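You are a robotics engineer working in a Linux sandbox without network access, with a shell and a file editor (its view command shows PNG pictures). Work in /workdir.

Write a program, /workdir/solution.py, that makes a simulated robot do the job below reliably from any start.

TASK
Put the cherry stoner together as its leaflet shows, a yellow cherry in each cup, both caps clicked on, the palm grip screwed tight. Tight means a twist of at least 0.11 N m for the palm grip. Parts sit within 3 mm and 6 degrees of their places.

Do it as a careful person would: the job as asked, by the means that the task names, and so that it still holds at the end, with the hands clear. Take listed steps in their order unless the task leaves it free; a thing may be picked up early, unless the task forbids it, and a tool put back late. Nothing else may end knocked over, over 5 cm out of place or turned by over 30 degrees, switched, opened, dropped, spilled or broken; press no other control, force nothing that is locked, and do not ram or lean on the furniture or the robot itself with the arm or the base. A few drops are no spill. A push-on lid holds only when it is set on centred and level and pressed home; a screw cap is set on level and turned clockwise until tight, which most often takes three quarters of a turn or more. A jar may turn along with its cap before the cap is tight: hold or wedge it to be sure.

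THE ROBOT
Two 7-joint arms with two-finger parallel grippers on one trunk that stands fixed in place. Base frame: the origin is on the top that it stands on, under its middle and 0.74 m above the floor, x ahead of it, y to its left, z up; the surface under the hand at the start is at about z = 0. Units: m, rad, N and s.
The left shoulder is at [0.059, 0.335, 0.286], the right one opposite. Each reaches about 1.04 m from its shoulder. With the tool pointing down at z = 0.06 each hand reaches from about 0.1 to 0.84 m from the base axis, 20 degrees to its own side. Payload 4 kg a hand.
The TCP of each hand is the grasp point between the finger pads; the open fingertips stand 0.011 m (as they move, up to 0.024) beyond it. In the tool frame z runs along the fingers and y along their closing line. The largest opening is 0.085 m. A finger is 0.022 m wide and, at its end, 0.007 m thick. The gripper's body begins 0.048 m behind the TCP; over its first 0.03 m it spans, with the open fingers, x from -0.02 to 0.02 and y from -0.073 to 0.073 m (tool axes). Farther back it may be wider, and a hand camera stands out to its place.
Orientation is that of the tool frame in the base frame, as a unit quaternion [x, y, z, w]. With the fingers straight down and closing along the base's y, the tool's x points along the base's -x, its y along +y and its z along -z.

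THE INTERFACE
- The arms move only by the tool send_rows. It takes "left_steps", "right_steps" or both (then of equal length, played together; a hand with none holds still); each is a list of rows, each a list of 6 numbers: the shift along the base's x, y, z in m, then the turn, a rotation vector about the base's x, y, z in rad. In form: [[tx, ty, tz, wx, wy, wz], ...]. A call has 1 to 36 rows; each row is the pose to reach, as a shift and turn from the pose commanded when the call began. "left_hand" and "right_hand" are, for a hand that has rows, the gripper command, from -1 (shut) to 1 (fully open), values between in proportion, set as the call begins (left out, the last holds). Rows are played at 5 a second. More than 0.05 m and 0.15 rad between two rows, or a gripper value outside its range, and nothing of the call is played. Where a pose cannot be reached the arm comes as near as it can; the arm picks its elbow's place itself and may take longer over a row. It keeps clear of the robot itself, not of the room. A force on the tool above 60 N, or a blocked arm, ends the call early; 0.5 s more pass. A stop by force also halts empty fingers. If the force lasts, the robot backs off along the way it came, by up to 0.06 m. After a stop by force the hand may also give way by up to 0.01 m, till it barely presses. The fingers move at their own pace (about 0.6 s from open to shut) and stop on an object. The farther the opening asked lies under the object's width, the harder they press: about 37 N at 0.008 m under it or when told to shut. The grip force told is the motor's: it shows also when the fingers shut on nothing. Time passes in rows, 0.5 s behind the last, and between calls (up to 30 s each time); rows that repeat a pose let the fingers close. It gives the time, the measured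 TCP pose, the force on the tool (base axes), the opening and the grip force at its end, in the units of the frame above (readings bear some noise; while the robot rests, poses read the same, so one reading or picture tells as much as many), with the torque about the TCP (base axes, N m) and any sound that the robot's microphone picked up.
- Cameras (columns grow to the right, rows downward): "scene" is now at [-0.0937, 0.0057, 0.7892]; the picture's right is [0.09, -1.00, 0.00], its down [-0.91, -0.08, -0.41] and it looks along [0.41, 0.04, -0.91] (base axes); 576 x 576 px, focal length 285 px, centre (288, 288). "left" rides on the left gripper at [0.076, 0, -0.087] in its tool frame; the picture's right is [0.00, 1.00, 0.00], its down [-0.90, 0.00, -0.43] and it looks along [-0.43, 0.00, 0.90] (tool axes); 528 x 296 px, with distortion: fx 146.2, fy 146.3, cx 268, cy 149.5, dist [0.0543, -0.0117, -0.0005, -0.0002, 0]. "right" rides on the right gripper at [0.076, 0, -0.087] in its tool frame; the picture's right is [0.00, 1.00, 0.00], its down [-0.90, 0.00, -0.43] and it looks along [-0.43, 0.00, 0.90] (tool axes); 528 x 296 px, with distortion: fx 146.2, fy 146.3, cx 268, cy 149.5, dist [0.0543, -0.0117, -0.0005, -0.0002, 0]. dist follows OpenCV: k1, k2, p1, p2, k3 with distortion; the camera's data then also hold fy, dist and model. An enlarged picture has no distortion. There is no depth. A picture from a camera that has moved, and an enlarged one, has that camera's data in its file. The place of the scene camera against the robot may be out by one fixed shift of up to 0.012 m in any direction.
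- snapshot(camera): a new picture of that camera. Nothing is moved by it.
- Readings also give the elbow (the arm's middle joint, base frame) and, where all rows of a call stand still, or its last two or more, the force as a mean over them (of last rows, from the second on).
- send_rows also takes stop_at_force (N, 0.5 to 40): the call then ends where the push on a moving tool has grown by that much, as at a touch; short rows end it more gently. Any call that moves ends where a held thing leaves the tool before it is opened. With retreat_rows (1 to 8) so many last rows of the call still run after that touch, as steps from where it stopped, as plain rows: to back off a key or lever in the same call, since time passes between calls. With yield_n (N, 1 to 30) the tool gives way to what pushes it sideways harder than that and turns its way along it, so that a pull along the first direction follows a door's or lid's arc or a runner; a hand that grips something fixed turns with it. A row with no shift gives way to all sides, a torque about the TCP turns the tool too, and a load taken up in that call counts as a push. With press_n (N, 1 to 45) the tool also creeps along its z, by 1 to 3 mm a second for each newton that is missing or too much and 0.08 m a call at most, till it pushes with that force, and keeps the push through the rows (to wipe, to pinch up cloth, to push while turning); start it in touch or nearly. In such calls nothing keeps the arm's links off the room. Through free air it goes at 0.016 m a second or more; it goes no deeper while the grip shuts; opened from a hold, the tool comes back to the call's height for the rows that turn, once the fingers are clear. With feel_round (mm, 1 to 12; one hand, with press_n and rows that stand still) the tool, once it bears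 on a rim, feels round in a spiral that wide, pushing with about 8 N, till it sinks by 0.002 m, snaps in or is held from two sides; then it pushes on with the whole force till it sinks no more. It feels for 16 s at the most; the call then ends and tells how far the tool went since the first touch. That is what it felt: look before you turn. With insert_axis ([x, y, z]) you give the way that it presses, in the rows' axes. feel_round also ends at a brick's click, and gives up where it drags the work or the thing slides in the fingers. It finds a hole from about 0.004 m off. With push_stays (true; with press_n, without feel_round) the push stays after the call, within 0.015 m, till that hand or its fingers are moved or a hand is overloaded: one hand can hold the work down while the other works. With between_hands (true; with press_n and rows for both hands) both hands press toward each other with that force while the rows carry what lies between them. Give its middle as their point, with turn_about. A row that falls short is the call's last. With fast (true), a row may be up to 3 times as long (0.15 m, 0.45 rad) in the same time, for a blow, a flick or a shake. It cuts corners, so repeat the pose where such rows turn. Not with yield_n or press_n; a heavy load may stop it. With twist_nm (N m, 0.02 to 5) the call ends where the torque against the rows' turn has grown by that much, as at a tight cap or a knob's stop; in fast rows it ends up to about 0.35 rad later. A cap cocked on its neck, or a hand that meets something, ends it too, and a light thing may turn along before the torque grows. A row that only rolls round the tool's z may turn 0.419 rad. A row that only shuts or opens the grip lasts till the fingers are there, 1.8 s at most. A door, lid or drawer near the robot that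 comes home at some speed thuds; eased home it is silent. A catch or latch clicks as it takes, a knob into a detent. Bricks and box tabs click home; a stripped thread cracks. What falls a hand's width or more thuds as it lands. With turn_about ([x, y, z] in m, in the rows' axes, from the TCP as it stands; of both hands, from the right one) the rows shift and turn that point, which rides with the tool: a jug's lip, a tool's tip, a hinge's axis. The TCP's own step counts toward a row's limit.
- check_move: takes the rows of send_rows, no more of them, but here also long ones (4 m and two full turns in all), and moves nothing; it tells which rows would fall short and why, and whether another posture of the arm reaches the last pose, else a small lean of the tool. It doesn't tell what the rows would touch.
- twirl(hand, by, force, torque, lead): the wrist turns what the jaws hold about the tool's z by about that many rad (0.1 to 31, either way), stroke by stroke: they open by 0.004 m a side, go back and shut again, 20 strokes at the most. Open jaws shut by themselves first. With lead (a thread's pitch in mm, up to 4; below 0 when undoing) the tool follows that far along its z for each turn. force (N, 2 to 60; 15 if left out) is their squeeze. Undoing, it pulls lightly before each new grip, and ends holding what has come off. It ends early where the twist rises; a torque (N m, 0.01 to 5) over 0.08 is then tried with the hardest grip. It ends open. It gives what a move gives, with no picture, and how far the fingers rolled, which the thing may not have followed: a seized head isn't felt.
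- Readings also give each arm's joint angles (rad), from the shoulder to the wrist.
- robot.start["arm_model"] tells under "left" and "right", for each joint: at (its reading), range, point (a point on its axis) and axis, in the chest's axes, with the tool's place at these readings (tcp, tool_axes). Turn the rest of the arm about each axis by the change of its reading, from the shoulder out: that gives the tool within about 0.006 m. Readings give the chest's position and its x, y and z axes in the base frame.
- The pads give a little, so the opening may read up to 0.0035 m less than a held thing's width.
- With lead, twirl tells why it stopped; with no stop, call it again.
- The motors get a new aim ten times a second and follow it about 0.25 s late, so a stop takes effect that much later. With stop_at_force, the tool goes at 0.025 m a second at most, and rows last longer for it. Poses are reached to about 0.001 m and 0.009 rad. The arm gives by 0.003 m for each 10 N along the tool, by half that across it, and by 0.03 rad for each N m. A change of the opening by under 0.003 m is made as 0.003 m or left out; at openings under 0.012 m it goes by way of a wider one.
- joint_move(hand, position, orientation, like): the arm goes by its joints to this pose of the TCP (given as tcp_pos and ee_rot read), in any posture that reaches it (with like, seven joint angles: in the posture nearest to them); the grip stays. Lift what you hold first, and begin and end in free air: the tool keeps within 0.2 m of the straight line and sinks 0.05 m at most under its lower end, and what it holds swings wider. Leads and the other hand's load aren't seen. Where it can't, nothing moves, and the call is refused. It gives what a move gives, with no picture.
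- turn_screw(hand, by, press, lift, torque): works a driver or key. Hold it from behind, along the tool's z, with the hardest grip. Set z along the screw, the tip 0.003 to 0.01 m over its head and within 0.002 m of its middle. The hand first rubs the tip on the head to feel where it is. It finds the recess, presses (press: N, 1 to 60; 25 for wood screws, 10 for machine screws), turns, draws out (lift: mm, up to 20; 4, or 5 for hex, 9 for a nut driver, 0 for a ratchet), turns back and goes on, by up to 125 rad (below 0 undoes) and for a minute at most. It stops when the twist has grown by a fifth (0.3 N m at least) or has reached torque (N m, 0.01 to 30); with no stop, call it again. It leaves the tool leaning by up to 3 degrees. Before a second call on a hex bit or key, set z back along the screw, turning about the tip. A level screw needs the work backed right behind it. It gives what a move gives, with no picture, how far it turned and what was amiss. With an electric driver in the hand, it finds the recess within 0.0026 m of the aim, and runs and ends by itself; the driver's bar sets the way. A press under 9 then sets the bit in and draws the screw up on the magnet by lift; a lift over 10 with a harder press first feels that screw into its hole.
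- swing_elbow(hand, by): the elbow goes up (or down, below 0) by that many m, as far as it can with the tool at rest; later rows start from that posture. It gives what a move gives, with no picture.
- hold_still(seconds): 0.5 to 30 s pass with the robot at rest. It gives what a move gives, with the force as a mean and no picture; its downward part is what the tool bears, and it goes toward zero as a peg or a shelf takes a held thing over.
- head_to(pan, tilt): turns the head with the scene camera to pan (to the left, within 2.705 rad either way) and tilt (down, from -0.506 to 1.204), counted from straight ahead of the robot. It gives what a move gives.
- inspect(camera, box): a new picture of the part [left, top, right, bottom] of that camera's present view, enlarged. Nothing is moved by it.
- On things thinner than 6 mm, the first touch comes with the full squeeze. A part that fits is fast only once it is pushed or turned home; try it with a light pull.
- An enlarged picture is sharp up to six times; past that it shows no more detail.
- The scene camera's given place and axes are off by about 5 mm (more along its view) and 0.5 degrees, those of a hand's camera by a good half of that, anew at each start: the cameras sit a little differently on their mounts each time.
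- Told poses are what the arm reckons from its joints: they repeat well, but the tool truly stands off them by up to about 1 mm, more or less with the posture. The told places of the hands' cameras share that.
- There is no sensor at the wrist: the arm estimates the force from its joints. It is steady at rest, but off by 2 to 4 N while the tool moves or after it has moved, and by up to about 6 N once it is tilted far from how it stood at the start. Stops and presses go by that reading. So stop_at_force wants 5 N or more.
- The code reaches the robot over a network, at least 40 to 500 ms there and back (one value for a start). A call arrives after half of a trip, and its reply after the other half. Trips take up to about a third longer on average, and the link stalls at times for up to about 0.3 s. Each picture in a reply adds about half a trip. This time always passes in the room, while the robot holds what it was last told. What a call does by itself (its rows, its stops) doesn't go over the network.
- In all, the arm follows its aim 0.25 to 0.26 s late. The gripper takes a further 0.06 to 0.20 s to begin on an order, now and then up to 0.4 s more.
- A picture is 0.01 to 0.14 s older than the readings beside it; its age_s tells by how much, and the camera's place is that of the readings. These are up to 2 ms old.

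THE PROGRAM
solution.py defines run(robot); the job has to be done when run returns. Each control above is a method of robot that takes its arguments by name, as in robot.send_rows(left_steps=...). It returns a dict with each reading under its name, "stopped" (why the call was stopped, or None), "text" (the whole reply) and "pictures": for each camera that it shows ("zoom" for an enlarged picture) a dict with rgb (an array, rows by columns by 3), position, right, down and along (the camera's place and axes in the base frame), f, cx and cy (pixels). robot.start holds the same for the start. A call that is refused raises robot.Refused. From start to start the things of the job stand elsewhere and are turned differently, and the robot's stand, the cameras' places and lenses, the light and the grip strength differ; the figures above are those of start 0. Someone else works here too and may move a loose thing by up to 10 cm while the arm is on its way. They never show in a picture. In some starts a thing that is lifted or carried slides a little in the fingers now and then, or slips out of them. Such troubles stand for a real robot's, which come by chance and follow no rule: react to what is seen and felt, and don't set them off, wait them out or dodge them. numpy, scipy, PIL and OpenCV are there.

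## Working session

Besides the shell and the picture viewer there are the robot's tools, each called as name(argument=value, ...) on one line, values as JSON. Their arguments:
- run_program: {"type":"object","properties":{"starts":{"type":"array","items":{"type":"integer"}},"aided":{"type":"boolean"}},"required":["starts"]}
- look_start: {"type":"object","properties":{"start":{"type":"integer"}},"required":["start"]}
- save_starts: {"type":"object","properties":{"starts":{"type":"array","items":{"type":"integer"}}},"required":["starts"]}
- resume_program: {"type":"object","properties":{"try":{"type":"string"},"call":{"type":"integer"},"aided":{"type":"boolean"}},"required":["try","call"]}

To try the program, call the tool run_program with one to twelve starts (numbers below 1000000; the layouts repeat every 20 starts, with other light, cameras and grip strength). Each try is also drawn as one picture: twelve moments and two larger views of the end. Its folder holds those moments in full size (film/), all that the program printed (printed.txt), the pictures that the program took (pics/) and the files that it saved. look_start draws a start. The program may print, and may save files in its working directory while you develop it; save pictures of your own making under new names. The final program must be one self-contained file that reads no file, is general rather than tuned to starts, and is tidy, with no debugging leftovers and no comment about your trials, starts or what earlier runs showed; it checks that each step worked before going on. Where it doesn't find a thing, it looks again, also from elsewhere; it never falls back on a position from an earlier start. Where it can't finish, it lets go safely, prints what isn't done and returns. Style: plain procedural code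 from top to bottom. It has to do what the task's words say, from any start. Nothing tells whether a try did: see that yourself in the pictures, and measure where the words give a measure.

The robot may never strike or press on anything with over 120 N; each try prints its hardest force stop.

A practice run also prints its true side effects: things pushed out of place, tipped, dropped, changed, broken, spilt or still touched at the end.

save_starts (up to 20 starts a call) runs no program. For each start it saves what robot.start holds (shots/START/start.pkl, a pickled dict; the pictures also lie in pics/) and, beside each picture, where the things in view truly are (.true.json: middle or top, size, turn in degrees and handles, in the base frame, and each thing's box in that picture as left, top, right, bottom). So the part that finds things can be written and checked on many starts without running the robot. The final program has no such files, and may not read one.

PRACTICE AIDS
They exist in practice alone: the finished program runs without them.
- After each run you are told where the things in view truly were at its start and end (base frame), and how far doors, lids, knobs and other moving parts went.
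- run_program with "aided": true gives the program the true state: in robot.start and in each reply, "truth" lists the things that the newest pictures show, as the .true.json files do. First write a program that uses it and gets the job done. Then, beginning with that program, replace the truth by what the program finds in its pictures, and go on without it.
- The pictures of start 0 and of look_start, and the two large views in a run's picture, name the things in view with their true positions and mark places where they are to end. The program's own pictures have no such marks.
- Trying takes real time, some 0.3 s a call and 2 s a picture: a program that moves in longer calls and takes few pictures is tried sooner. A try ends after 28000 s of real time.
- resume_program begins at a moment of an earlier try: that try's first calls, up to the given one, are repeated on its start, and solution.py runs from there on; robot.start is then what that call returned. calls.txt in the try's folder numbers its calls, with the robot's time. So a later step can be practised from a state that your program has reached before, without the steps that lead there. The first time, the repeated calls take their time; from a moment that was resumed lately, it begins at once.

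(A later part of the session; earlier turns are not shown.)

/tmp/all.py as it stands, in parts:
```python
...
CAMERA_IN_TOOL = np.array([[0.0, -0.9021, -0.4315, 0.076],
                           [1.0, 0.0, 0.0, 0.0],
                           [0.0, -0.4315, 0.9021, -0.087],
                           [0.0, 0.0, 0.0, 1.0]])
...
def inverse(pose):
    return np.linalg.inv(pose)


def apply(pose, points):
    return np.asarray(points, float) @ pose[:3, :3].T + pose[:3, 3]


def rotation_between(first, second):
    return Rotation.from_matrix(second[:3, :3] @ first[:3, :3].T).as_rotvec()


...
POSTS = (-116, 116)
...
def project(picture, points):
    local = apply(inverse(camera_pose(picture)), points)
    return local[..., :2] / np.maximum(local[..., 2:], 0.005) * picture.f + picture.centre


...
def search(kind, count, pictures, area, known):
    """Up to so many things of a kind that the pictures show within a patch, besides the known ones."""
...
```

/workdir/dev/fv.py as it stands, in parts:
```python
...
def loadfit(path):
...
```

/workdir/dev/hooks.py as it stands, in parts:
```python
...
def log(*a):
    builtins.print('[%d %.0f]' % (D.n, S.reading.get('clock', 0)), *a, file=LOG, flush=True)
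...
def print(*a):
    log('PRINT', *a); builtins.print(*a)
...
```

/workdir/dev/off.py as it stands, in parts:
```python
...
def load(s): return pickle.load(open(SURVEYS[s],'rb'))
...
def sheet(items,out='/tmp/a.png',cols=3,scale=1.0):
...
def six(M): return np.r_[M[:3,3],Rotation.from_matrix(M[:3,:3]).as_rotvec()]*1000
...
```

```bash
cd /workdir && cat dev/bs.py; cat /tmp/bs2.py; cat dev/fv.py; cat dev/lg.sh; ls runs | tail -30 | tr '\n' ' '; df -h /workdir | tail -1; nproc
```

```text
__name__='x'
exec(open('/workdir/dev/fv.py').read())
import ast
run=sys.argv[1]; out=[]
V={'face':[block((-135,135),(-45,45),(14.5,))],'solid':[block((-135,135),(-45,45),(1.5,14.5))],'half':[block((-135,135),(-45,45),(7,14.5))]}
for f in sorted(glob.glob(run+'/fit*.pkl')):
    if os.path.getsize(f)>2e6: continue
    d=pickle.load(open(f,'rb'))
    if d['kind']!='base' or d['pictures'][0]['camera']=='scene' or len(d['pictures'])>2: continue
    d=loadfit(f); frame=d['before'].copy(); frame[2,3]=0.0085; r=dict(run=run,n=int(f[-8:-4]),hand=d['pictures'][0].camera,cam=camera_pose(d['pictures'][0]),before=d['before'],tool=d['tools'][d['pictures'][0].camera])
    for k,faces in V.items():
        seen=copy.copy(UPRIGHT['base']); seen.faces=faces
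        r[k]=fit(seen,d['before'],d['pictures'],frame,(0.0015,0.0015,0,0,0,0.03))
    out.append(r)
pickle.dump(out,open('/tmp/bs_%s.pkl'%run[5:],'wb'))
import pickle,glob,numpy as np
X0={61:(308,30),66:(358,180),70:(358,180),69:(358,80)}
for s in (60,62,65,67,68):
    print(s)
    for r in pickle.load(open('/tmp/bs_023_start%d.pkl'%s,'rb')):
        t=np.array(X0.get(s,(358,-20)))
        print('  ',r['n'],r['hand'][0],'cam',(r['cam'][:3,3]*1000-[*t,0]).round().astype(int),' '.join('%s %s %.2f m%.2f'%(k[0],(r[k][0][:2,3]*1000-t).round(1),np.degrees(np.arctan2(r[k][0][1,0],r[k][0][0,0]))-90,r[k][1]) for k in('face','solid')))
# view fit records: python3 dev/fv.py run n [n...]
exec(open('/workdir/dev/off.py').read())
def loadfit(path):
    d=pickle.load(open(path,'rb')); S.mount=d['mount']; pics=[]
    for q in d['pictures']:
        rgb=cv2.imdecode(q['rgb'],cv2.IMREAD_COLOR)
        p=SimpleNamespace(camera=q['camera'],rgb=rgb,told=q['told'],f=q['f'],centre=q['centre'],wood=q['wood'],look=None)
        p.clear=np.unpackbits(q['clear'])[:rgb.shape[0]*rgb.shape[1]].reshape(rgb.shape[:2])>0
        red, green, blue = cv2.split(np.log(cv2.GaussianBlur(p.rgb.astype(np.float32), (0, 0), 0.8) + 12))
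        p.tints=(np.dstack([green, red - green, green - blue])-p.wood).astype(np.float32); pics.append(p)
    d['pictures']=pics; return d
def draw(d,scale=1):
    out=[]; seen=SIGHTS[d['seen']]
    for p in d['pictures']:
        im=p.rgb.copy(); im[~p.clear]=im[~p.clear]*0.6+np.array([0,0,60])
        im=cv2.resize(im,None,fx=scale,fy=scale,interpolation=cv2.INTER_CUBIC)
        wire(p,[apply(d['after'],f) for f in seen.faces+seen.holes],(0,255,0),scale,im); out.append(im)
    return out
if __name__=='__main__':
    run=glob.glob('runs/'+sys.argv[1]+'*')[0]; items=[]
    for n in sys.argv[2:]:
        d=loadfit('%s/fit%04d.pkl'%(run,int(n)))
        items+=[('%s %s %.2f'%(n,d['kind'],d['match']),cv2.resize(im,(528,int(528*im.shape[0]/im.shape[1]))) if im.shape[0]<im.shape[1] else cv2.resize(im,(296,296))) for im in draw(d)]
    sheet(items,cols=3)
#!/bin/sh
# dev/lg.sh RUN from to
awk -v a=$2 -v b=$3 '{n=substr($1,2)+0} n>=a && n<=b' /workdir/runs/$1*/log.txt | sed "s/'stopped': 'stopped in r..: //; s/, 'stopped in row.*//; s/the force on the tool changed/FORCE/; s/   */ /g; s/3.141592653589793/pi/; s/-0\.0\b/0/g" | cut -c1-${4:-170}
020_start20 020_start21 020_start25 020_start27 020_start28 020_start31 021_start42 021_start47 021_start49 021_start52 021_start53 021_start54 022_start42 022_start47 022_start49 022_start52 022_start53 022_start54 023_start60 023_start61 023_start62 023_start63 023_start64 023_start65 023_start66 023_start67 023_start68 023_start69 023_start70 023_start71 /dev/vda        252G   11G   71G  13% /
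2
```

```bash
cd /workdir && grep -h calibrate runs/023_*/log.txt; grep -n "confirm base" runs/023_start65/log.txt | cut -c1-150
```

```text
[48 57] calibrate (np.float64(0.14655693054070423), 2158) 4.4s
[48 33] calibrate (np.float64(0.19967446577854328), 600) 3.4s
[48 29] calibrate (np.float64(0.16041538172510192), 1855) 4.3s
[48 28] calibrate (np.float64(0.2043162689955358), 1491) 3.7s
[48 46] calibrate (np.float64(0.12799948154871255), 1731) 3.8s
[48 31] calibrate (np.float64(0.15159382480572187), 1813) 4.2s
[48 59] calibrate (np.float64(0.14837310545292917), 1386) 3.8s
[48 37] calibrate (np.float64(0.15581755807367503), 1500) 4.0s
[48 27] calibrate (np.float64(0.1483006173537083), 1822) 4.3s
[48 41] calibrate (np.float64(0.12519247805943673), 1430) 3.8s
[48 45] calibrate (np.float64(0.15213029497365527), 1778) 4.1s
[48 35] calibrate (np.float64(0.17057500509534718), 1607) 4.0s
21:[51 65]   confirm base match 0.93 moved [-0.5, 0.3, 0.0] turned [0.0, 0.0, -0.1] (2 pics to #42)
33:[66 92]   confirm base match 0.83 moved [-1.8, 1.3, -0.0] turned [0.0, -0.0, -0.0] (1 pics to #50)
63:[97 152]   confirm base match 0.94 moved [0.5, -0.1, 0.0] turned [-0.0, 0.0, -0.1] (2 pics to #63)
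74:[111 166]   confirm base match 0.84 moved [-3.2, 0.3, -0.0] turned [0.0, -0.0, -0.1] (1 pics to #71)
97:[137 207]   confirm base match 0.90 moved [0.5, 0.3, -0.0] turned [0.0, -0.0, -0.1] (2 pics to #85)
119:[156 244]   confirm base match 0.85 moved [-0.8, -0.3, 0.0] turned [0.0, 0.0, -0.1] (2 pics to #92)
138:[172 268]   confirm base match 0.85 moved [-0.8, 0.0, 0.0] turned [0.0, 0.0, -0.1] (2 pics to #99)
158:[189 303]   confirm base match 0.87 moved [0.5, -0.4, 0.0] turned [-0.0, 0.0, -0.1] (2 pics to #106)
178:[206 339]   confirm base match 0.96 moved [-0.5, -0.1, -0.0] turned [-0.0, -0.0, -0.1] (2 pics to #113)
199:[224 378]   confirm base match 0.94 moved [0.5, 0.1, -0.0] turned [-0.0, -0.0, -0.2] (2 pics to #120)
219:[243 417]   confirm base match 0.96 moved [-1.0, -0.4, 0.0] turned [0.0, -0.0, 0.2] (2 pics to #129)
255:[284 468]   confirm base match 0.97 moved [-0.8, -0.1, 0.0] turned [-0.0, -0.0, -0.2] (2 pics to #152)
267:[298 486]   confirm base match 0.96 moved [-1.3, -0.2, 0.0] turned [0.0, 0.0, -0.2] (2 pics to #160)
277:[311 500]   confirm base match 0.92 moved [-3.7, 0.1, -0.0] turned [0.0, -0.0, -0.3] (1 pics to #168)
346:[440 608]   confirm base match 0.92 moved [-0.2, 0.0, -1.8] turned [0.0, -0.0, 0.0] (72 pics to #267)
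375:[488 662]   confirm base match 0.89 moved [-0.1, -0.0, -1.6] turned [0.0, -0.0, -0.1] (40 pics to #307)
394:[526 698]   confirm base match 0.92 moved [0.1, 0.1, -1.6] turned [0.0, -0.0, 0.0] (72 pics to #339)
419:[574 743]   confirm base match 0.90 moved [-0.2, -0.3, -1.8] turned [0.0, -0.0, -0.1] (40 pics to #379)
438:[612 782]   confirm base match 0.92 moved [0.1, 0.2, -1.8] turned [0.0, -0.0, 0.1] (72 pics to #411)
463:[660 830]   confirm base match 0.89 moved [-0.0, -0.1, -1.9] turned [0.0, -0.0, -0.0] (40 pics to #451)
482:[698 868]   confirm base match 0.92 moved [0.2, 0.2, -1.8] turned [0.0, -0.0, 0.1] (72 pics to #483)
507:[746 919]   confirm base match 0.90 moved [-0.1, -0.2, -1.8] turned [0.0, -0.0, -0.1] (40 pics to #523)
526:[784 956]   confirm base match 0.92 moved [0.1, 0.1, -2.0] turned [0.0, -0.0, 0.1] (72 pics to #555)
551:[832 1001]   confirm base match 0.90 moved [-0.2, -0.1, -1.9] turned [0.0, -0.0, -0.1] (40 pics to #595)
570:[870 1036]   confirm base match 0.92 moved [0.2, 0.2, -1.9] turned [0.0, -0.0, 0.1] (72 pics to #627)
595:[918 1090]   confirm base match 0.90 moved [-0.3, -0.2, -2.2] turned [0.0, -0.0, -0.1] (40 pics to #667)
614:[956 1125]   confirm base match 0.92 moved [0.3, 0.2, -1.9] turned [0.0, -0.0, 0.1] (72 pics to #699)
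```

```bash
cd /workdir && python3 /tmp/bs2.py | cut -c1-62; head -30 runs/023_start65/printed.txt | cut -c1-200; ls runs/023_start65 | grep -v fit | tr '\n' ' '
```

```text
60
   51 l cam [ -3 -75 274] f [-1.6 -1.6] 0.16 m0.94 s [-1.6 -1.
   124 l cam [ -3 -36 295] f [-2.1 -2.3] 0.11 m0.97 s [-2.1 -2
   185 r cam [  0  56 265] f [-0.3 -0.1] 0.11 m0.95 s [-0.3 -0
   225 r cam [ 19 -11 211] f [-0.5 -0.1] 0.14 m0.97 s [-0.5 -0
   242 l cam [  17 -120  218] f [-2.  -1.6] 0.06 m0.96 s [-2. 
   260 r cam [ 18  53 212] f [-0.5 -0.7] 0.19 m0.97 s [-0.5 -0
   277 r cam [ 19  85 211] f [-0.3 -0.2] 0.07 m0.96 s [-0.3 -0
   295 r cam [ 19 118 211] f [-0.4 -0.1] 0.10 m0.96 s [-0.4 -0
   314 l cam [ -1   0 218] f [-1.8 -1.3] 0.21 m0.97 s [-1.8 -1
   333 l cam [  70 -119  305] f [-1.6 -2.1] 0.12 m0.96 s [-2.3
   357 l cam [ 47 127 318] f [-0.3 -1.8] 0.10 m0.97 s [-0.4 -1
   386 r cam [ -1  72 292] f [-0.3 -0.1] 0.14 m0.97 s [-0.3 -0
   425 r cam [  72 -117  283] f [-0.5  0. ] 0.04 m0.95 s [-1.9
   446 l cam [ 71 114 290] f [-1.1 -1.9] -0.03 m0.94 s [-2.3 -
   465 l cam [ 72  -2 298] f [-1.4 -2. ] -0.27 m0.92 s [-2.7 -
62
   51 l cam [ -1 -75 266] f [0.5 0.5] -0.03 m0.94 s [0.5 0.5] 
   78 l cam [ -2 -75 264] f [0.4 0.2] -0.03 m0.94 s [0.4 0.2] 
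   118 l cam [  17 -153  209] f [ 0.1 -0.6] -0.04 m0.94 s [0.1
   136 l cam [  18 -121  209] f [ 0.2 -0.1] -0.07 m0.94 s [ 0.
   154 l cam [ 18 -88 211] f [ 0.3 -0. ] -0.09 m0.96 s [ 0.3 -
   171 r cam [ 20  86 217] f [-1.2  0.9] -0.10 m0.96 s [-1.2  
   189 l cam [ 19 -24 210] f [ 0.4 -0.7] -0.06 m0.97 s [ 0.4 -
   209 r cam [ 21 151 216] f [-1.3  1.2] -0.12 m0.95 s [-1.3  
   228 l cam [  75 -120  297] f [0.1 0.1] -0.04 m0.96 s [-0.6 
   254 r cam [ 87  90 288] f [-0.9  1.2] -0.07 m0.95 s [-1.9  
   268 r cam [  2  73 299] f [-1.   1.4] -0.01 m0.96 s [-1.   
   344 l cam [  73 -119  283] f [-0.4  0.2] -0.11 m0.96 s [-1.
   363 l cam [ 75 113 282] f [-0.5 -0.6] 0.04 m0.94 s [-2.  -0
   383 l cam [ 75  -3 290] f [-0.7  0.2] -0.05 m0.86 s [-2.1  
65
   51 l cam [ -5 -78 276] f [-2.1  0.4] 0.17 m0.93 s [-2.1  0.
   97 r cam [ -3  76 269] f [-1.1 -0.1] 0.18 m0.94 s [-1.1 -0.
   137 r cam [ 18  -6 217] f [-1.1  0.4] 0.14 m0.90 s [-1.1  0
   156 l cam [  17 -124  220] f [-2.3 -0.2] 0.11 m0.85 s [-2.3
   172 l cam [ 17 -91 219] f [-2.4  0.1] 0.17 m0.85 s [-2.4  0
   189 r cam [ 17  88 217] f [-1.  -0.3] 0.11 m0.87 s [-1.  -0
   206 l cam [ 15 -27 220] f [-2.  0.] 0.14 m0.96 s [-2.  0.] 
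   224 r cam [ 17 153 216] f [-1.   0.2] 0.02 m0.94 s [-1. -1.
   243 l cam [  76 -118  307] f [-2.6 -0.3] 0.49 m0.96 s [-3.3
   284 l cam [ 95 114 287] f [-2.4  0. ] 0.04 m0.97 s [-3.6 -1
   298 l cam [ -4 -79 300] f [-2.9 -0.1] 0.04 m0.96 s [-2.9 -0
67
   51 l cam [  3 -77 269] f [-1.6  0.3] 0.20 m0.95 s [-1.6  0.
   80 r cam [  1  74 272] f [-0.3 -1. ] 0.17 m0.94 s [-0.3 -1.
   120 l cam [  24 -153  214] f [-2.2 -0.6] 0.11 m0.94 s [-2.2
   136 l cam [  22 -121  213] f [-2.3  0. ] 0.15 m0.96 s [-2.3
   152 l cam [ 24 -87 213] f [-2.3 -0. ] 0.19 m0.95 s [-2.3 -0
   168 l cam [ 22 -55 214] f [-2. -0.] 0.30 m0.97 s [-2. -0.] 
   186 r cam [ 21 118 218] f [-0.5 -1.2] 0.09 m0.96 s [-0.5 -1
   204 r cam [ 21 152 218] f [-0.4 -1. ] 0.09 m0.95 s [-0.4 -2
   223 l cam [  92 -113  282] f [-2.3  0.7] 0.18 m0.97 s [-3.7
   398 l cam [  52 -126  314] f [-1.9 -0.3] 0.19 m0.98 s [-2.1
   422 l cam [ 31 142 325] f [-2.7 -0.1] 0.06 m0.97 s [-2.8 -0
   447 l cam [  2 -77 294] f [-2.  -0.2] 0.25 m0.97 s [-2.  -0
   487 r cam [  73 -121  291] f [-1.4 -0.9] 0.33 m0.96 s [-2.7
   508 l cam [ 72 120 286] f [-1.8 -1. ] 0.22 m0.95 s [-3.2 -1
   541 l cam [ 73   4 292] f [-2.3 -0.1] 0.31 m0.94 s [-3.7 -0
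68
   51 l cam [ -2 -78 277] f [-1.4 -0.8] 0.08 m0.94 s [-1.4 -0.
   94 r cam [ -2  50 273] f [-0.8 -0.7] 0.07 m0.95 s [-0.8 -0.
   134 l cam [  18 -155  222] f [-1.7 -1.6] 0.02 m0.95 s [-1.7
   152 r cam [ 18  25 220] f [-0.7 -0.4] 0.09 m0.97 s [-0.7 -0
   168 r cam [ 18  57 220] f [-0.7 -1.4] 0.09 m0.95 s [-0.7 -1
   187 r cam [ 17  88 220] f [-1.  -0.4] 0.04 m0.94 s [-1.  -0
   206 l cam [ 18 -27 222] f [-1.3 -1.2] 0.23 m0.97 s [-1.3 -1
   227 r cam [ 18 154 219] f [-0.9 -0. ] 0.00 m0.95 s [-0.9 -1
   246 r cam [  76 -116  307] f [-0.8 -0.2] 0.06 m0.97 s [-1.5
   270 l cam [ 74 114 310] f [-1.2 -1.1] 0.08 m0.96 s [-1.8 -0
   299 r cam [ -3  76 301] f [-1.1 -0.3] 0.08 m0.96 s [-1.1 -0
   340 l cam [  74 -116  294] f [-1.9 -0.9] 0.20 m0.90 s [-3.3
   359 l cam [ 73 115 294] f [-1.8 -1.6] 0.19 m0.95 s [-3.2 -1
   409 r cam [ 74  -1 299] f [-1.2 -0.7] 0.16 m0.95 s [-2.6 -0
Setback: the bar met something above its seat.
Setback: no cherry can be found.
Setback: no cherry can be found.
Setback: no cherry can be found.
Setback: no cherry can be found.
Setback: no cherry can be found.
Setback: no cherry can be found.
Setback: no cherry can be found.
calls.txt film film.png log.txt pics printed.txt solution.py state0048.pkl state0076.pkl state0093.pkl state0125.pkl state0144.pkl state0162.pkl state0178.pkl state0195.pkl state0212.pkl state0230.pkl state0271.pkl state0295.pkl state0440.pkl state0526.pkl state0612.pkl state0698.pkl state0784.pkl state0870.pkl state0956.pkl 
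```

```bash
cd /workdir && sh dev/lg.sh 023_start65 283 345 200
```

```text
[284 468] confirm base match 0.97 moved [-0.8, -0.1, 0.0] turned [0, 0, -0.2] (2 pics to #152)
[285 470] rows left 2 stop=8.0 -> [358.5, 95.3, 201.4] gap 14.4 F [0.0, 1.4, 2.0] sw -0.15 
[287 470] load spring match 0.71 moved [-0.6, -0.5, -1.0] turned [0.0, 1.4, 0.0] (2 pics to #154) 
[287 470] feel to [358.1, 95.2, 182.4]
[288 474] rows left 13 stop=6.0 -> [358.6, 95.2, 182.6] gap 14.4 F [2.0, 1.1, 0.0] sw -0.15 
[290 474] load spring match 0.80 moved [-0.3, -0.2, -0.5] turned [0.0, 1.8, 0.0] (2 pics to #156) 
[291 478] rows left 2 stop=8 -> [358.8, 95.5, 110.6] gap 14.4 F [2.2, 2.2, 2.9] sw -0.16 
[292 478] rows left 1 hand=-0.46 -> [357.7, 95.6, 110.6] gap 23.2 F [-1.0, 0.8, 1.2] sw -0.16 
[293 482] rows left 2 stop=8.0 -> [372.8, 95.1, 179.3] gap 23.2 F [-1.3, 1.6, 0.0] sw -0.15 
[295 482] in_place True spring match 0.79 moved [-0.7, -0.2, -0.2] turned [0.0, 0.0, 0] (2 pics to #158)
[295 482] WORK bar [0.0, 0.0, 80.0]
[296 486] rows left 16 hand=-0.01 -> [356.5, -20.2, 211.2] gap 42.4 F [-1.2, -0.4, -0.9] 
[298 486] confirm base match 0.96 moved [-1.3, -0.2, 0.0] turned [0.0, 0.0, -0.2] (2 pics to #160)
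[298 486] plan bar left cost 0.31 (0, 0, 0) gap 42.0 from [446.6, 57.5, 8.7] to [356.4, -19.9, 131.5]
[299 489] rows left 8 hand=-0.01 -> [445.8, 57.2, 130.1] gap 42.4 F [-2.2, -1.2, 1.3] 
[301 489] confirm bar match 0.97 moved [-0.1, 0.5, 1.1] turned [0.0, 0, -0.1] (2 pics to #162)
[302 493] rows left 3 stop=8.0 -> [446.0, 58.1, 59.8] gap 42.4 F [0.0, -0.1, 0.9] 
[304 493] confirm bar match 0.95 moved [0.2, 0, 0.2] turned [0, 0.0, 0.1] (2 pics to #164)
[305 495] rows left 1 hand=-1.0 -> [446.8, 57.8, 60.4] gap 24.0 F [1.3, -0.1, 1.0] 
[306 498] rows left 2 stop=15 -> [446.6, 57.9, 130.4] gap 24.0 F [-0.8, 0.0, -2.3] 
[307 500] rows left 7 -> [354.6, -20.4, 181.5] gap 24.0 F [-2.7, 0.8, -2.8] 
[310 500] load SLID bar match 0.88 moved [-0.9, 0, -5.1] turned [-0.2, 0, 0.0] (3 pics to #167) 
[311 500] confirm base match 0.92 moved [-3.7, 0.1, 0] turned [0.0, 0, -0.3] (1 pics to #168)
[312 502] rows left 2 stop=8.0 -> [355.0, -20.5, 170.8] gap 24.0 F [-1.5, 0.4, -3.0] 
[315 502] load bar match 0.88 moved [-1.2, -0.2, 0.3] turned [0.1, 0.0, 0.0] (3 pics to #171) 
[315 502] feel to [355.1, -20.3, 152.2]
[316 506] rows left 13 stop=6.0 -> [355.5, -20.5, 152.9] gap 24.0 F [-0.8, 0.5, 0.4] 
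[319 506] load SLID bar match 0.90 moved [-1.0, 0, -0.1] turned [3.1, 0.0, 0.0] (3 pics to #174) 
[320 508] rows left 1 stop=15 -> [354.4, -19.9, 174.3] gap 24.0 F [-2.5, 0.0, -2.5] 
[323 508] load bar match 0.89 moved [-1.1, -0.2, 0.4] turned [0.1, 0, 0.0] (3 pics to #177) 
[324 510] rows left 2 stop=8.0 -> [354.9, -17.4, 171.3] gap 24.0 F [-2.1, 0.4, -1.5] 
[327 510] load bar match 0.89 moved [-1.3, -0.2, 0.4] turned [0.1, 0, 0] (3 pics to #180) 
[327 510] feel to [355.1, -17.1, 152.3]
[328 513] rows left 13 stop=6.0 -> [355.6, -18.1, 159.5] gap 24.0 F [-1.7, -1.8, -1.6] {FORCE '
[331 513] load bar match 0.90 moved [-0.9, -0.3, 0.0] turned [0.1, 0.0, 0.0] (3 pics to #183) 
[332 515] rows left 1 stop=8 -> [355.3, -19.2, 150.0] gap 24.0 F [-1.4, -3.6, -2.6] {FORCE '
[333 517] rows left 1 stop=15 -> [351.6, -15.4, 157.8] gap 24.0 F [-1.4, -4.5, -14.3] {FORCE '
[336 517] load SLID bar match 0.87 moved [-1.4, -0.4, 0.5] turned [8.8, -0.1, -0.1] (3 pics to #186) 
[337 519] rows left 3 stop=8.0 -> [354.9, -17.5, 168.9] gap 24.0 F [-0.5, -0.1, -16.7] 
[340 519] load SLID bar match 0.89 moved [-1.1, 0.4, -1.5] turned [6.2, 0, 0.0] (3 pics to #189) 
[341 521] rows left 1 stop=8.0 -> [355.2, -15.0, 169.9] gap 24.0 F [-0.9, 0.2, -18.5] 
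[341 521] feel to [355.1, -15.8, 152.3]
[342 524] rows left 13 stop=6.0 -> [356.6, -19.0, 159.0] gap 24.0 F [-1.1, -0.5, -6.5] {FORCE '
[345 524] load SLID bar match 0.89 moved [-1.6, -1.1, -0.7] turned [8.6, 0.0, 0.0] (3 pics to #192) 
```

```bash
cd /workdir && cat dev/off.py; cat > /tmp/v1.py <<'E'
__name__='x'
exec(open('/workdir/dev/fv.py').read())
items=[]
for n in (97,243,298):
    d=loadfit('runs/023_start65/fit%04d.pkl'%n)
    for p in d['pictures']:
        im=p.rgb.copy()
        items.append((str(n),im))
sheet(items,cols=2)
E
python3 /tmp/v1.py
```

```text
import glob,re,pickle,json,sys,time,os
os.chdir('/workdir')
exec(compile(''.join(open(f).read() for f in sorted(glob.glob('src/*.py'))),'all.py','exec'))
open('/tmp/all.py','w').write(''.join(open(f).read() for f in sorted(glob.glob('src/*.py'))))
np.set_printoptions(precision=4, suppress=True, linewidth=200)
TRUTH={int(k):v for k,v in json.load(open('dev/truth.json')).items()}
SURVEYS={int(re.search(r'start(\d+)',f).group(1)):f for f in glob.glob('runs/01[01]_start*/survey.pkl')}
def load(s): return pickle.load(open(SURVEYS[s],'rb'))
def mm(p): return np.round(np.asarray(p) * 1000, 1).tolist()
from PIL import Image, ImageDraw
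def sheet(items,out='/tmp/a.png',cols=3,scale=1.0):
    ims=[]
    for n,a in items:
        a=np.asarray(a)
        if a.dtype!=np.uint8: a=np.clip(a*255,0,255).astype(np.uint8)
        i=Image.fromarray(a).convert('RGB'); i=i.resize((int(i.width*scale),int(i.height*scale)),Image.LANCZOS)
        ImageDraw.Draw(i).text((3,3),str(n),fill=(255,0,255)); ims.append(i)
    w=max(i.width for i in ims); h=max(i.height for i in ims)
    M=Image.new('RGB',(w*cols,h*((len(ims)+cols-1)//cols)))
    for k,i in enumerate(ims): M.paste(i,((k%cols)*w,(k//cols)*h))
    M.save(out)
def elbow_for(hand,pose,sw=0.2):
    m=np.array([1,SIDE[hand],1]); span=(pose[:3,3]-WRIST_TO_TCP*pose[:3,2])*m-SHOULDER; L=np.linalg.norm(span); a=span/L
    o=unit(np.cross(UP,a)); h=np.cos(sw)*np.cross(a,o)+np.sin(sw)*o; c=(UPPER_ARM**2+L*L-FOREARM**2)/(2*UPPER_ARM*L)
    return (SHOULDER+UPPER_ARM*(c*a+np.sqrt(1-c*c)*h))*m
def survey(s,cal=True):
    d=load(s); S.mount={c:np.eye(4) for c in ('scene','left','right')}; S.wood={c:np.array([4.9,.27,.55]) for c in S.mount}
    if cal: S.mount=pickle.load(open(f'/workdir/dev/mounts/mount{s}.pkl','rb'))
    for v in d['views']:
        for p in v:
            pieces=list(TRUNK)
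            for h,(T,g) in p.grippers.items():
                e=elbow_for(h,T); pieces+=[limb(SHOULDER*[1,SIDE[h],1],e,0.075),limb(e,apply(T,[0,0,-WRIST_TO_TCP]),0.06)]+[apply(T,b) for b in gripper_blocks(g)]
            develop(p,pieces)
    return d['views']
def six(M): return np.r_[M[:3,3],Rotation.from_matrix(M[:3,:3]).as_rotvec()]*1000
def wire(p,pieces,col=(0,255,0),scale=1,img=None):
    im=cv2.resize(p.rgb,None,fx=scale,fy=scale,interpolation=cv2.INTER_CUBIC) if img is None else img
    for q in pieces:
        if apply(inverse(camera_pose(p)),q)[:,2].min()<0.005: continue
        uv=(project(p,q)+0.5)*scale-0.5
        cv2.polylines(im,[cv2.convexHull((uv*16).round().astype(np.int32))],True,col,1,cv2.LINE_AA,4)
    return im
def cropat(p,im,pts,scale,m=10):
    uv=project(p,pts)*scale; lo=np.maximum(uv.min(0).astype(int)-m,0); hi=np.minimum(uv.max(0).astype(int)+m,im.shape[1::-1])
    return im[lo[1]:hi[1],lo[0]:hi[0]] if (hi-lo).min()>30 and np.prod(hi-lo)>0.6*np.prod(np.ptp(uv,axis=0)) else None
def tpose(t): return flat_pose(*t['centre'][:2],t['centre'][2]-t['size'][2]/2,np.radians(t['yaw']))
```

View /tmp/a.png

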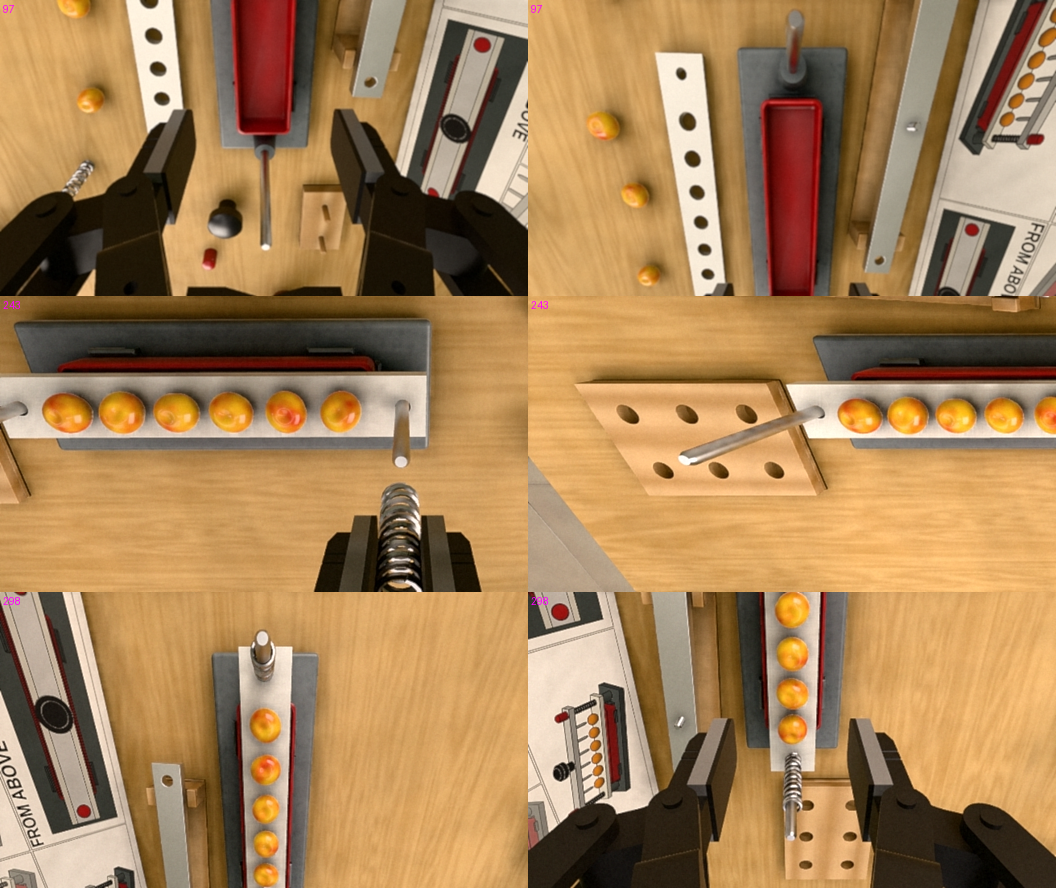

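```bash
cd /workdir && cat > /tmp/v2.py <<'E'
__name__='x'
exec(open('/workdir/dev/fv.py').read())
items=[]
for s in range(60,72):
  run='runs/023_start%d'%s
  L=open(run+'/log.txt').read().split('\n'); kind=None; ns=[]
  for l in L:
    m=re.search(r'WORK (\w+)',l)
    if m: kind=m.group(1)
    m=re.match(r'\[(\d+) .*confirm base.*\(2 pics',l)
    if m and kind in('plate','spring','bar'): ns.append((kind,int(m.group(1))))
  seenk=set()
  for kind,n in ns:
    if kind in seenk: continue
    seenk.add(kind)
    d=loadfit('%s/fit%04d.pkl'%(run,n))
    for x in POSTS:
      tip=apply(d['after'],[x/1000,0,0.136])
      if kind=='spring' and np.linalg.norm(tip[:2]-d['tools'][d['pictures'][0].camera][:2,3])>0.08: continue
      best=None
      for p in d['pictures']:
        uv=project(p,tip)
        if 10<uv[0]<518 and 10<uv[1]<286 and (best is None or abs(uv[1]-148)<abs(best[1][1]-148)): best=(p,uv)
      if not best: continue
      p,uv=best; rng=np.linalg.norm(tip-p.told[:3,3]); k=rng/p.f*1000*4.5
      M=np.array([[k,0,52-k*uv[0]],[0,k,52-k*uv[1]]]); im=cv2.warpAffine(p.rgb,M,(104,104),flags=cv2.INTER_CUBIC); im[52,50:55]=(0,255,0); im[50:55,52]=(0,255,0)
      items.append(('%d %s %s'%(s,kind[:2],p.camera[0]),im))
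sheet(items,cols=10)
E
python3 /tmp/v2.py
```

```text
(no output)
```

View /tmp/a.png

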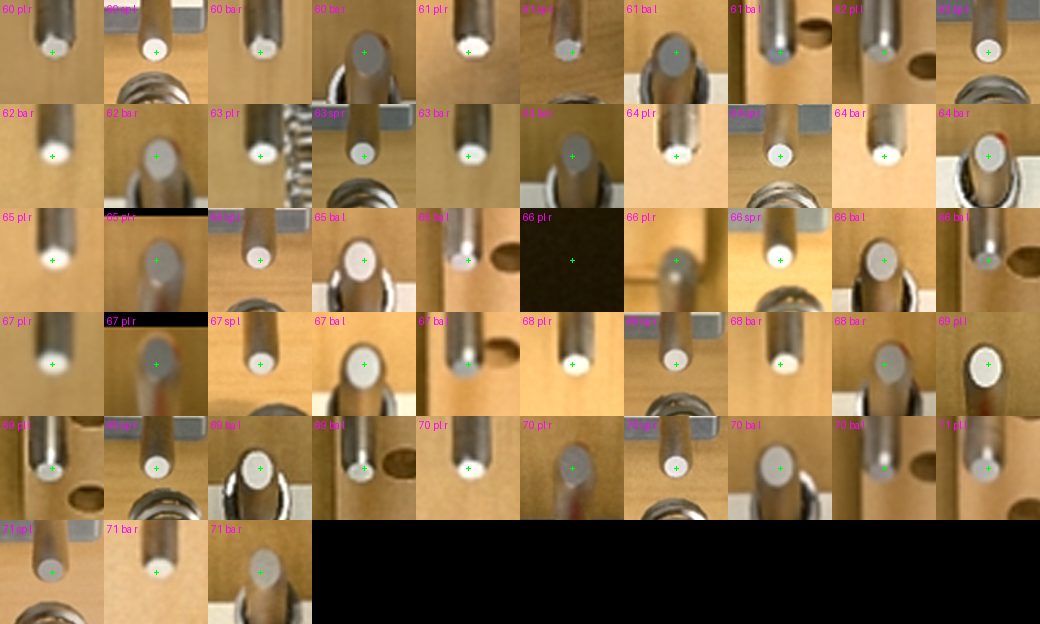

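```bash
cd /workdir && sh dev/lg.sh 023_start65 230 283 170; cat dev/spr.py
```

```text
[230 388] in_place True cherry match 0.77 moved [0.6, -0.8, 0.1] turned [0.0, 0.0, 0] (2 pics to #122)
[230 388] WORK spring [-116.0, 0.0, 54.0]
[230 388] plan spring left cost 0.72 (0, 0, 0) gap 32.0 from [160.2, -189.5, 0] to [356.9, -135.9, 111.0]
[231 395] rows right 23 hand=1.0 -> [444.5, -600.3, 330.0] gap 84.8 F [-0.8, 0.6, 0.9] 
[232 403] rows left 34 hand=-0.25 -> [159.7, -189.4, 127.0] gap 32.0 F [-1.8, 0.4, -0.3] 
[233 403] confirm spring match 0.80 moved [-1.7, 0.6, -0.4] turned [0, 0, 0.0] (1 pics to #123)
[234 406] rows left 3 stop=8.0 -> [158.1, -188.8, 56.8] gap 32.0 F [-1.9, 0.6, 1.5] 
[235 406] confirm spring match 0.76 moved [0.4, 0.4, -0.4] turned [0, 0, 0] (1 pics to #124)
[236 408] rows left 1 hand=-1.0 -> [158.2, -188.8, 57.0] gap 14.4 F [-1.7, 0.6, 1.9] 
[237 408] grip spring match 0.72 moved [-0.2, -0.1, -0.1] turned [0, 0, 0] (1 pics to #125)
[238 411] rows left 2 stop=15 -> [158.6, -188.4, 126.9] gap 14.4 F [-1.7, -0.5, -0.7] 
[239 417] rows left 27 -> [357.3, -136.0, 217.6] gap 14.1 F [-2.6, -0.2, -0.3] sw -0.22 
[241 417] load SLID spring match 0.64 moved [-1.4, -0.1, 2.6] turned [0.0, 3.8, 0.0] (2 pics to #127) 
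[243 417] confirm base match 0.96 moved [-1.0, -0.4, 0.0] turned [0.0, 0, 0.2] (2 pics to #129)
[244 420] rows left 2 stop=8.0 -> [356.3, -136.5, 199.7] gap 14.1 F [-0.8, 0.1, 1.4] sw -0.23 
[246 420] load spring match 0.70 moved [-0.2, 0, -0.7] turned [0.0, -0.1, 0.0] (2 pics to #131) 
[246 420] feel to [356.3, -136.4, 180.4]
[247 423] rows left 13 stop=6.0 -> [356.9, -136.4, 180.7] gap 14.1 F [-0.5, -1.1, 1.3] sw -0.23 
[249 423] load spring match 0.73 moved [-0.3, 0.0, -0.7] turned [0, 0.6, 0] (2 pics to #133) 
[250 427] rows left 2 stop=8 -> [358.6, -136.0, 122.0] gap 14.1 F [0.5, -0.3, 0.1] sw -0.24 {FORCE '
[251 431] rows left 2 stop=15 -> [355.6, -136.0, 202.9] gap 14.1 F [-2.7, 0.5, 0.2] sw -0.23 
[253 431] load spring match 0.62 moved [-0.6, -0.1, -0.4] turned [0, 2.1, 0] (2 pics to #135) 
[254 432] rows left 2 stop=8.0 -> [355.4, -137.1, 199.3] gap 14.1 F [-1.3, 0.1, 0.7] sw -0.23 
[256 432] load spring match 0.65 moved [-0.8, 0.0, -0.4] turned [0, 2.5, 0] (2 pics to #137) 
[256 432] feel to [354.3, -136.5, 180.4]
[257 435] rows left 13 stop=6.0 -> [355.1, -137.3, 193.3] gap 14.1 F [-2.0, -0.5, 1.1] sw -0.23 {FORCE '
[258 436] rows left 1 stop=15 -> [354.7, -137.0, 203.8] gap 14.1 F [-1.6, -0.2, -1.4] sw -0.23 
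[260 436] load spring match 0.62 moved [-0.5, 0.1, -0.6] turned [0, 2.0, 0] (2 pics to #139) 
[261 438] rows left 2 stop=8.0 -> [358.3, -136.5, 199.2] gap 14.1 F [-1.8, 0.2, 0.2] sw -0.23 
[263 438] load spring match 0.59 moved [-0.6, 0.1, -0.5] turned [0, 2.1, 0] (2 pics to #141) 
[263 438] feel to [358.3, -136.4, 180.4]
[264 441] rows left 13 stop=6.0 -> [358.1, -136.1, 179.7] gap 14.1 F [-0.5, 0.0, 1.2] sw -0.23 
[266 441] load spring match 0.71 moved [-0.8, -0.1, -0.5] turned [0, 2.8, 0] (2 pics to #143) 
[267 445] rows left 2 stop=8 -> [358.5, -136.4, 111.2] gap 14.1 F [-2.2, 1.6, 7.6] sw -0.22 
[268 446] rows left 1 hand=-0.46 -> [358.4, -136.3, 111.0] gap 23.2 F [-1.6, 0.4, 1.8] sw -0.23 
[269 450] rows left 2 stop=8.0 -> [352.7, -136.6, 178.3] gap 23.2 F [-1.9, 0.3, 0.1] sw -0.22 
[271 450] in_place True spring match 0.74 moved [-0.3, -0.1, 0.1] turned [0.0, 0, 0] (2 pics to #145)
[271 450] WORK spring [116.0, 0.0, 54.0]
[271 450] plan spring left cost 0.73 (0, -12, 0) gap 32.0 from [164.2, -276.3, 0.0] to [358.4, 96.1, 110.7]
[272 453] rows left 10 hand=-0.25 -> [176.2, -264.0, 174.9] gap 32.3 F [-1.3, 0.4, 0.6] sw -0.26 
[273 456] rows left 2 stop=8.0 -> [177.2, -263.7, 124.7] gap 32.3 F [-1.3, 1.0, 0.4] sw -0.28 
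[274 456] confirm spring match 0.83 moved [-0.5, 0.3, -0.3] turned [0, 0.0, 0] (1 pics to #146)
[275 460] rows left 3 stop=8.0 -> [165.3, -273.8, 56.3] gap 32.3 F [-1.8, -0.2, 0.6] sw -0.27 
[276 460] confirm spring match 0.88 moved [-0.2, -0.4, -0.7] turned [0, 0.0, 0.0] (1 pics to #147)
[277 461] rows left 1 hand=-1.0 -> [165.5, -273.9, 56.8] gap 14.4 F [-1.7, -0.4, 1.0] sw -0.27 
[278 461] grip spring match 0.71 moved [-0.4, 0.7, -0.1] turned [0, 0.0, 0.0] (1 pics to #148)
[279 464] rows left 2 stop=15 -> [172.2, -267.9, 126.0] gap 14.4 F [-3.2, 0.5, -1.2] sw -0.27 
[280 468] rows left 13 -> [359.2, 95.5, 217.5] gap 14.4 F [-1.2, 0.6, -0.2] sw -0.15 
[282 468] load spring match 0.74 moved [-0.3, -0.5, -0.7] turned [0, 1.2, 0.0] (2 pics to #150) 
import re,sys,glob,ast,numpy as np
K=sys.argv[1]
for f in sorted(sum([glob.glob('/workdir/runs/'+a+'*/log.txt') for a in sys.argv[2:]],[])):
    L=open(f).read().split('\n'); kind=None; out=[]; ep=None
    for l in L:
        m=re.search(r'WORK (\w+)',l)
        if m: kind=m.group(1); ep=None
        m=re.search(r'\[(\d+).*plan (%s) (\w+) cost \S+ \((\S+), (\S+), .*from (\[.*?\])'%K,l)
        if m and m.group(2).startswith(kind): ep=dict(n=m.group(1),hand=m.group(3)[0],along=m.group(4),lean=m.group(5),feels=[],slid='',end=None,grip='',tb='',base='',z=eval(m.group(6))[2]); out.append(ep)
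        if ep is None: continue
        m=re.search(r'feel to (\[.*\])',l)
        if m: ep['feels'].append(np.array(eval(m.group(1))))
        m=re.search(r'grip \w+ match (\S+) moved (\[.*?\])',l)
        if m: ep['grip']=m.group(2)
        m=re.search(r'confirm base match (\S+) moved (\[.*?\])',l)
        if m and not ep['feels']: ep['base']=eval(m.group(2))[:2]
        m=re.search(r'load.*TRUE-belief (\[.*?\]) tilt (\d+)',l)
        if m and not ep['feels']: ep['tb']='T-b '+m.group(1)+' t'+m.group(2)
        if 'SLID' in l: ep['slid']+='~' if not ep['feels'] else 't'
        m=re.search(r'rows.*hand=(\S+).*-> (\[[^]]*\])',l)
        if m and ep['feels'] and ep['end'] is None: ep['end']=np.array(eval(m.group(2)))
    for e in out:
        if e['feels'] and e['end'] is not None:
            print(f.split('/')[-2].replace('start',''),'%s %s a%s l%s z%.0f n%d%s grip%s base%s end-aim%s %s'%(e['n'],e['hand'],e['along'],e['lean'],e['z'],len(e['feels']),e['slid'],e['grip'],e['base'],(e['end']-e['feels'][0])[:2].round(1).tolist(),e['tb']))
```

```bash
cd /workdir && cat > /tmp/t1.py <<'E'
__name__='x'
exec(open('/workdir/dev/off.py').read())
for s in (65,62):
  R={'left':[],'right':[]}
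  for f in sorted(glob.glob('runs/023_start%d/fit*.pkl'%s)):
    if os.path.getsize(f)>2e6: continue
    d=pickle.load(open(f,'rb')); p=d['pictures'][0]
    if p['camera']=='scene': continue
    R[p['camera']].append(six(inverse(d['tools'][p['camera']])@p['told']@inverse(CAMERA_IN_TOOL)))
  for h in R: print(s,h,len(R[h]),'mean',np.mean(R[h],0).round(2),'sd',np.std(R[h],0).round(2),'mount',six(d['mount'][h]).round(1))
E
python3 /tmp/t1.py
```

```text
65 left 55 mean [-0.02  0.32 -0.88 -0.31  0.33  1.26] sd [0.9  0.72 0.23 1.82 1.35 0.89] mount [ 1.8 -1.1 -1.9 -9.  -1.9 -2. ]
65 right 26 mean [ 0.22 -0.07  1.03  1.26  2.16  1.56] sd [0.2  0.26 0.17 1.54 1.27 0.79] mount [-0.7  0.1  0.4 -0.3  0.5 -0.8]
62 left 59 mean [ 0.79 -0.15 -0.83 -0.16  0.72 -0.94] sd [0.58 0.61 0.21 1.01 1.09 0.82] mount [ 1.8 -2.1  8.  -3.3  1.7  2.5]
62 right 33 mean [ 0.73 -0.07  1.04  0.31  1.16 -0.8 ] sd [0.35 0.33 0.19 0.67 1.8  0.75] mount [2.6 3.5 0.9 1.1 1.9 7.3]
```

```bash
cd /workdir && cat > /tmp/t1.py <<'E'
__name__='x'
exec(open('/workdir/dev/off.py').read())
for s in range(60,72):
  R={'left':[],'right':[]}
  for f in sorted(glob.glob('runs/023_start%d/fit*.pkl'%s)):
    if os.path.getsize(f)>2e6: continue
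    d=pickle.load(open(f,'rb')); p=d['pictures'][0]
    if p['camera']=='scene': continue
    R[p['camera']].append((d['tools'][p['camera']],p['told']))
  pickle.dump(R,open('/tmp/tc_%d.pkl'%s,'wb'))
  for h in R:
    A=np.vstack([np.hstack([np.eye(3),T[:3,:3]]) for T,C in R[h]]); y=np.hstack([(C[:3,3]-apply(T,CAMERA_IN_TOOL[:3,3]))*1000 for T,C in R[h]])
    x=np.linalg.solve(A.T@A+1e-2*np.eye(6),A.T@y); r=(y-A@x).reshape(-1,3)
    y2=np.hstack([rotation_between(T@CAMERA_IN_TOOL,C)*1000 for T,C in R[h]]); x2=np.linalg.solve(A.T@A+1e-2*np.eye(6),A.T@y2); r2=(y2-A@x2).reshape(-1,3)
    print(s,h[0],len(R[h]),'base',x[:3].round(1),'tool',x[3:].round(1),'sd',r.std(0).round(2),'| rot base',x2[:3].round(1),'tool',x2[3:].round(1),'sd',r2.std(0).round(1))
E
python3 /tmp/t1.py
```

```text
60 l 56 base [-0.4 -0.8  1.1] tool [ 1.6 -0.1  1. ] sd [0.21 0.23 0.32] | rot base [-0.9  1.5  0.6] tool [-0.4  1.3  1. ] sd [0.8 0.8 0.9]
60 r 44 base [ 0.5  0.  -0.9] tool [ 0.3 -0.1 -0.1] sd [0.3  0.23 0.3 ] | rot base [-0.9  1.6  2.9] tool [0.3 1.5 3.4] sd [0.9 0.8 1. ]
61 l 56 base [ 0.9 -0.8  1.4] tool [0.3 0.1 0.4] sd [0.22 0.23 0.22] | rot base [0.3 0.6 0.1] tool [0.1 1.5 0.6] sd [1.  0.8 0.9]
61 r 54 base [ 0.   0.5 -0.8] tool [0.3 0.  0.2] sd [0.18 0.16 0.18] | rot base [0.1 0.4 0. ] tool [0.2 1.5 0.4] sd [0.8 0.8 0.8]
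62 l 59 base [ 0.9 -0.6  0.9] tool [ 0.3 -0.   0. ] sd [0.16 0.15 0.21] | rot base [ 0.7  0.8 -0.2] tool [-0.   1.2 -1.1] sd [0.9 0.7 0.8]
62 r 33 base [-0.1  0.5 -1.4] tool [ 0.3  0.  -0.5] sd [0.21 0.17 0.21] | rot base [ 1.3  1.4 -0.6] tool [-0.6  0.9 -1.4] sd [0.8 0.7 0.7]
63 l 24 base [1.1 0.5 0.6] tool [ 0.3 -0.  -0.5] sd [0.2  0.22 0.16] | rot base [-1.1 -1.4 -0.3] tool [-0.4  1.5 -0.6] sd [0.7 0.6 0.9]
63 r 71 base [-0.5  0.3 -0.4] tool [0.3 0.  0.6] sd [0.19 0.19 0.17] | rot base [-0.8 -1.5 -3.3] tool [ 0.1  1.5 -3.3] sd [0.7 0.8 0.9]
64 l 59 base [-1.1  0.5  1.4] tool [0.3 0.  0.3] sd [0.21 0.2  0.27] | rot base [-0.5 -0.8  0.9] tool [ 0.   1.3 -0.1] sd [0.9 0.8 1.4]
64 r 30 base [ 0.1 -0.6 -1. ] tool [ 0.3  0.  -0.1] sd [0.31 0.27 0.24] | rot base [ 0.  -0.8  1.1] tool [-0.2  1.5  0.1] sd [0.9 0.9 0.9]
65 l 55 base [-1.   0.3  1.6] tool [0.3 0.  0.7] sd [0.21 0.2  0.2 ] | rot base [ 0.9  1.8 -2.3] tool [ 0.2  1.2 -1. ] sd [0.9 0.9 0.9]
65 r 26 base [ 0.2 -0.4 -0.4] tool [0.2 0.  0.5] sd [0.14 0.17 0.18] | rot base [ 1.1  1.8 -0.7] tool [0.2 1.7 0.8] sd [0.7 0.8 0.8]
66 l 53 base [-0.3 -1.1  2.9] tool [ 0.6 -0.1  3.5] sd [1.54 5.16 7.85] | rot base [ 0.8 -1.6  0.7] tool [ 0.1  1.4 -0.1] sd [0.8 0.8 1.5]
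66 r 41 base [ 0.3  0.1 -0.4] tool [ 0.3 -0.   0.3] sd [0.22 0.19 0.26] | rot base [ 0.9 -1.6  0.6] tool [-0.1  1.1 -0.2] sd [0.7 0.6 1.8]
67 l 110 base [-1.   0.8  1.4] tool [ 0.3 -0.   0.2] sd [0.21 0.2  0.23] | rot base [-0.5 -0.4 -0.8] tool [-0.   1.4  0. ] sd [0.7 0.9 1. ]
67 r 23 base [-0.1 -0.5 -0.5] tool [ 0.3 -0.   0.5] sd [0.16 0.15 0.26] | rot base [-0.5 -0.5  0.5] tool [-0.2  1.5  1.3] sd [0.9 0.5 0.9]
68 l 48 base [-0.8 -0.2  1.1] tool [0.3 0.  0.4] sd [0.18 0.15 0.17] | rot base [-0.7  1.5 -1. ] tool [ 0.   1.5 -0.6] sd [0.8 0.7 0.8]
68 r 52 base [ 0.3 -0.2 -0.4] tool [0.3 0.  0.4] sd [0.14 0.24 0.27] | rot base [-0.5  1.4  0.9] tool [0.1 1.3 1.2] sd [0.7 0.8 0.8]
69 l 60 base [-0.2  0.2  3.8] tool [ 0.1 -0.1  4.1] sd [0.59 4.92 7.51] | rot base [-0.3 -1.4 -0.7] tool [ 0.1  1.4 -0.3] sd [0.8 0.8 0.7]
69 r 34 base [-0.2 -0.4  0.1] tool [ 0.4 -0.   0.9] sd [0.13 0.22 0.2 ] | rot base [-0.4 -1.4  0.1] tool [0.  1.5 0.9] sd [0.7 0.7 0.8]
70 l 53 base [0.7 1.2 1.7] tool [0.3 0.1 0.5] sd [0.17 0.19 0.24] | rot base [ 0.4 -0.4  0.2] tool [-0.1  1.2 -0. ] sd [0.9 0.8 0.7]
70 r 41 base [-0.5 -0.1 -1.1] tool [ 0.4  0.  -0.1] sd [0.19 0.19 0.18] | rot base [ 0.6 -0.2  2.3] tool [-0.2  1.3  2.1] sd [0.7 0.6 0.8]
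71 l 56 base [ 0.9 -0.5  1.3] tool [0.3 0.  0.5] sd [0.22 0.18 0.24] | rot base [-1.5  0.6  0.1] tool [-0.   1.5  0.3] sd [0.8 0.8 0.8]
71 r 32 base [-0.   0.4 -1. ] tool [ 0.4  0.  -0.1] sd [0.18 0.18 0.21] | rot base [-1.6  0.8  1.1] tool [0.  1.1 1.2] sd [0.5 0.8 0.9]
```

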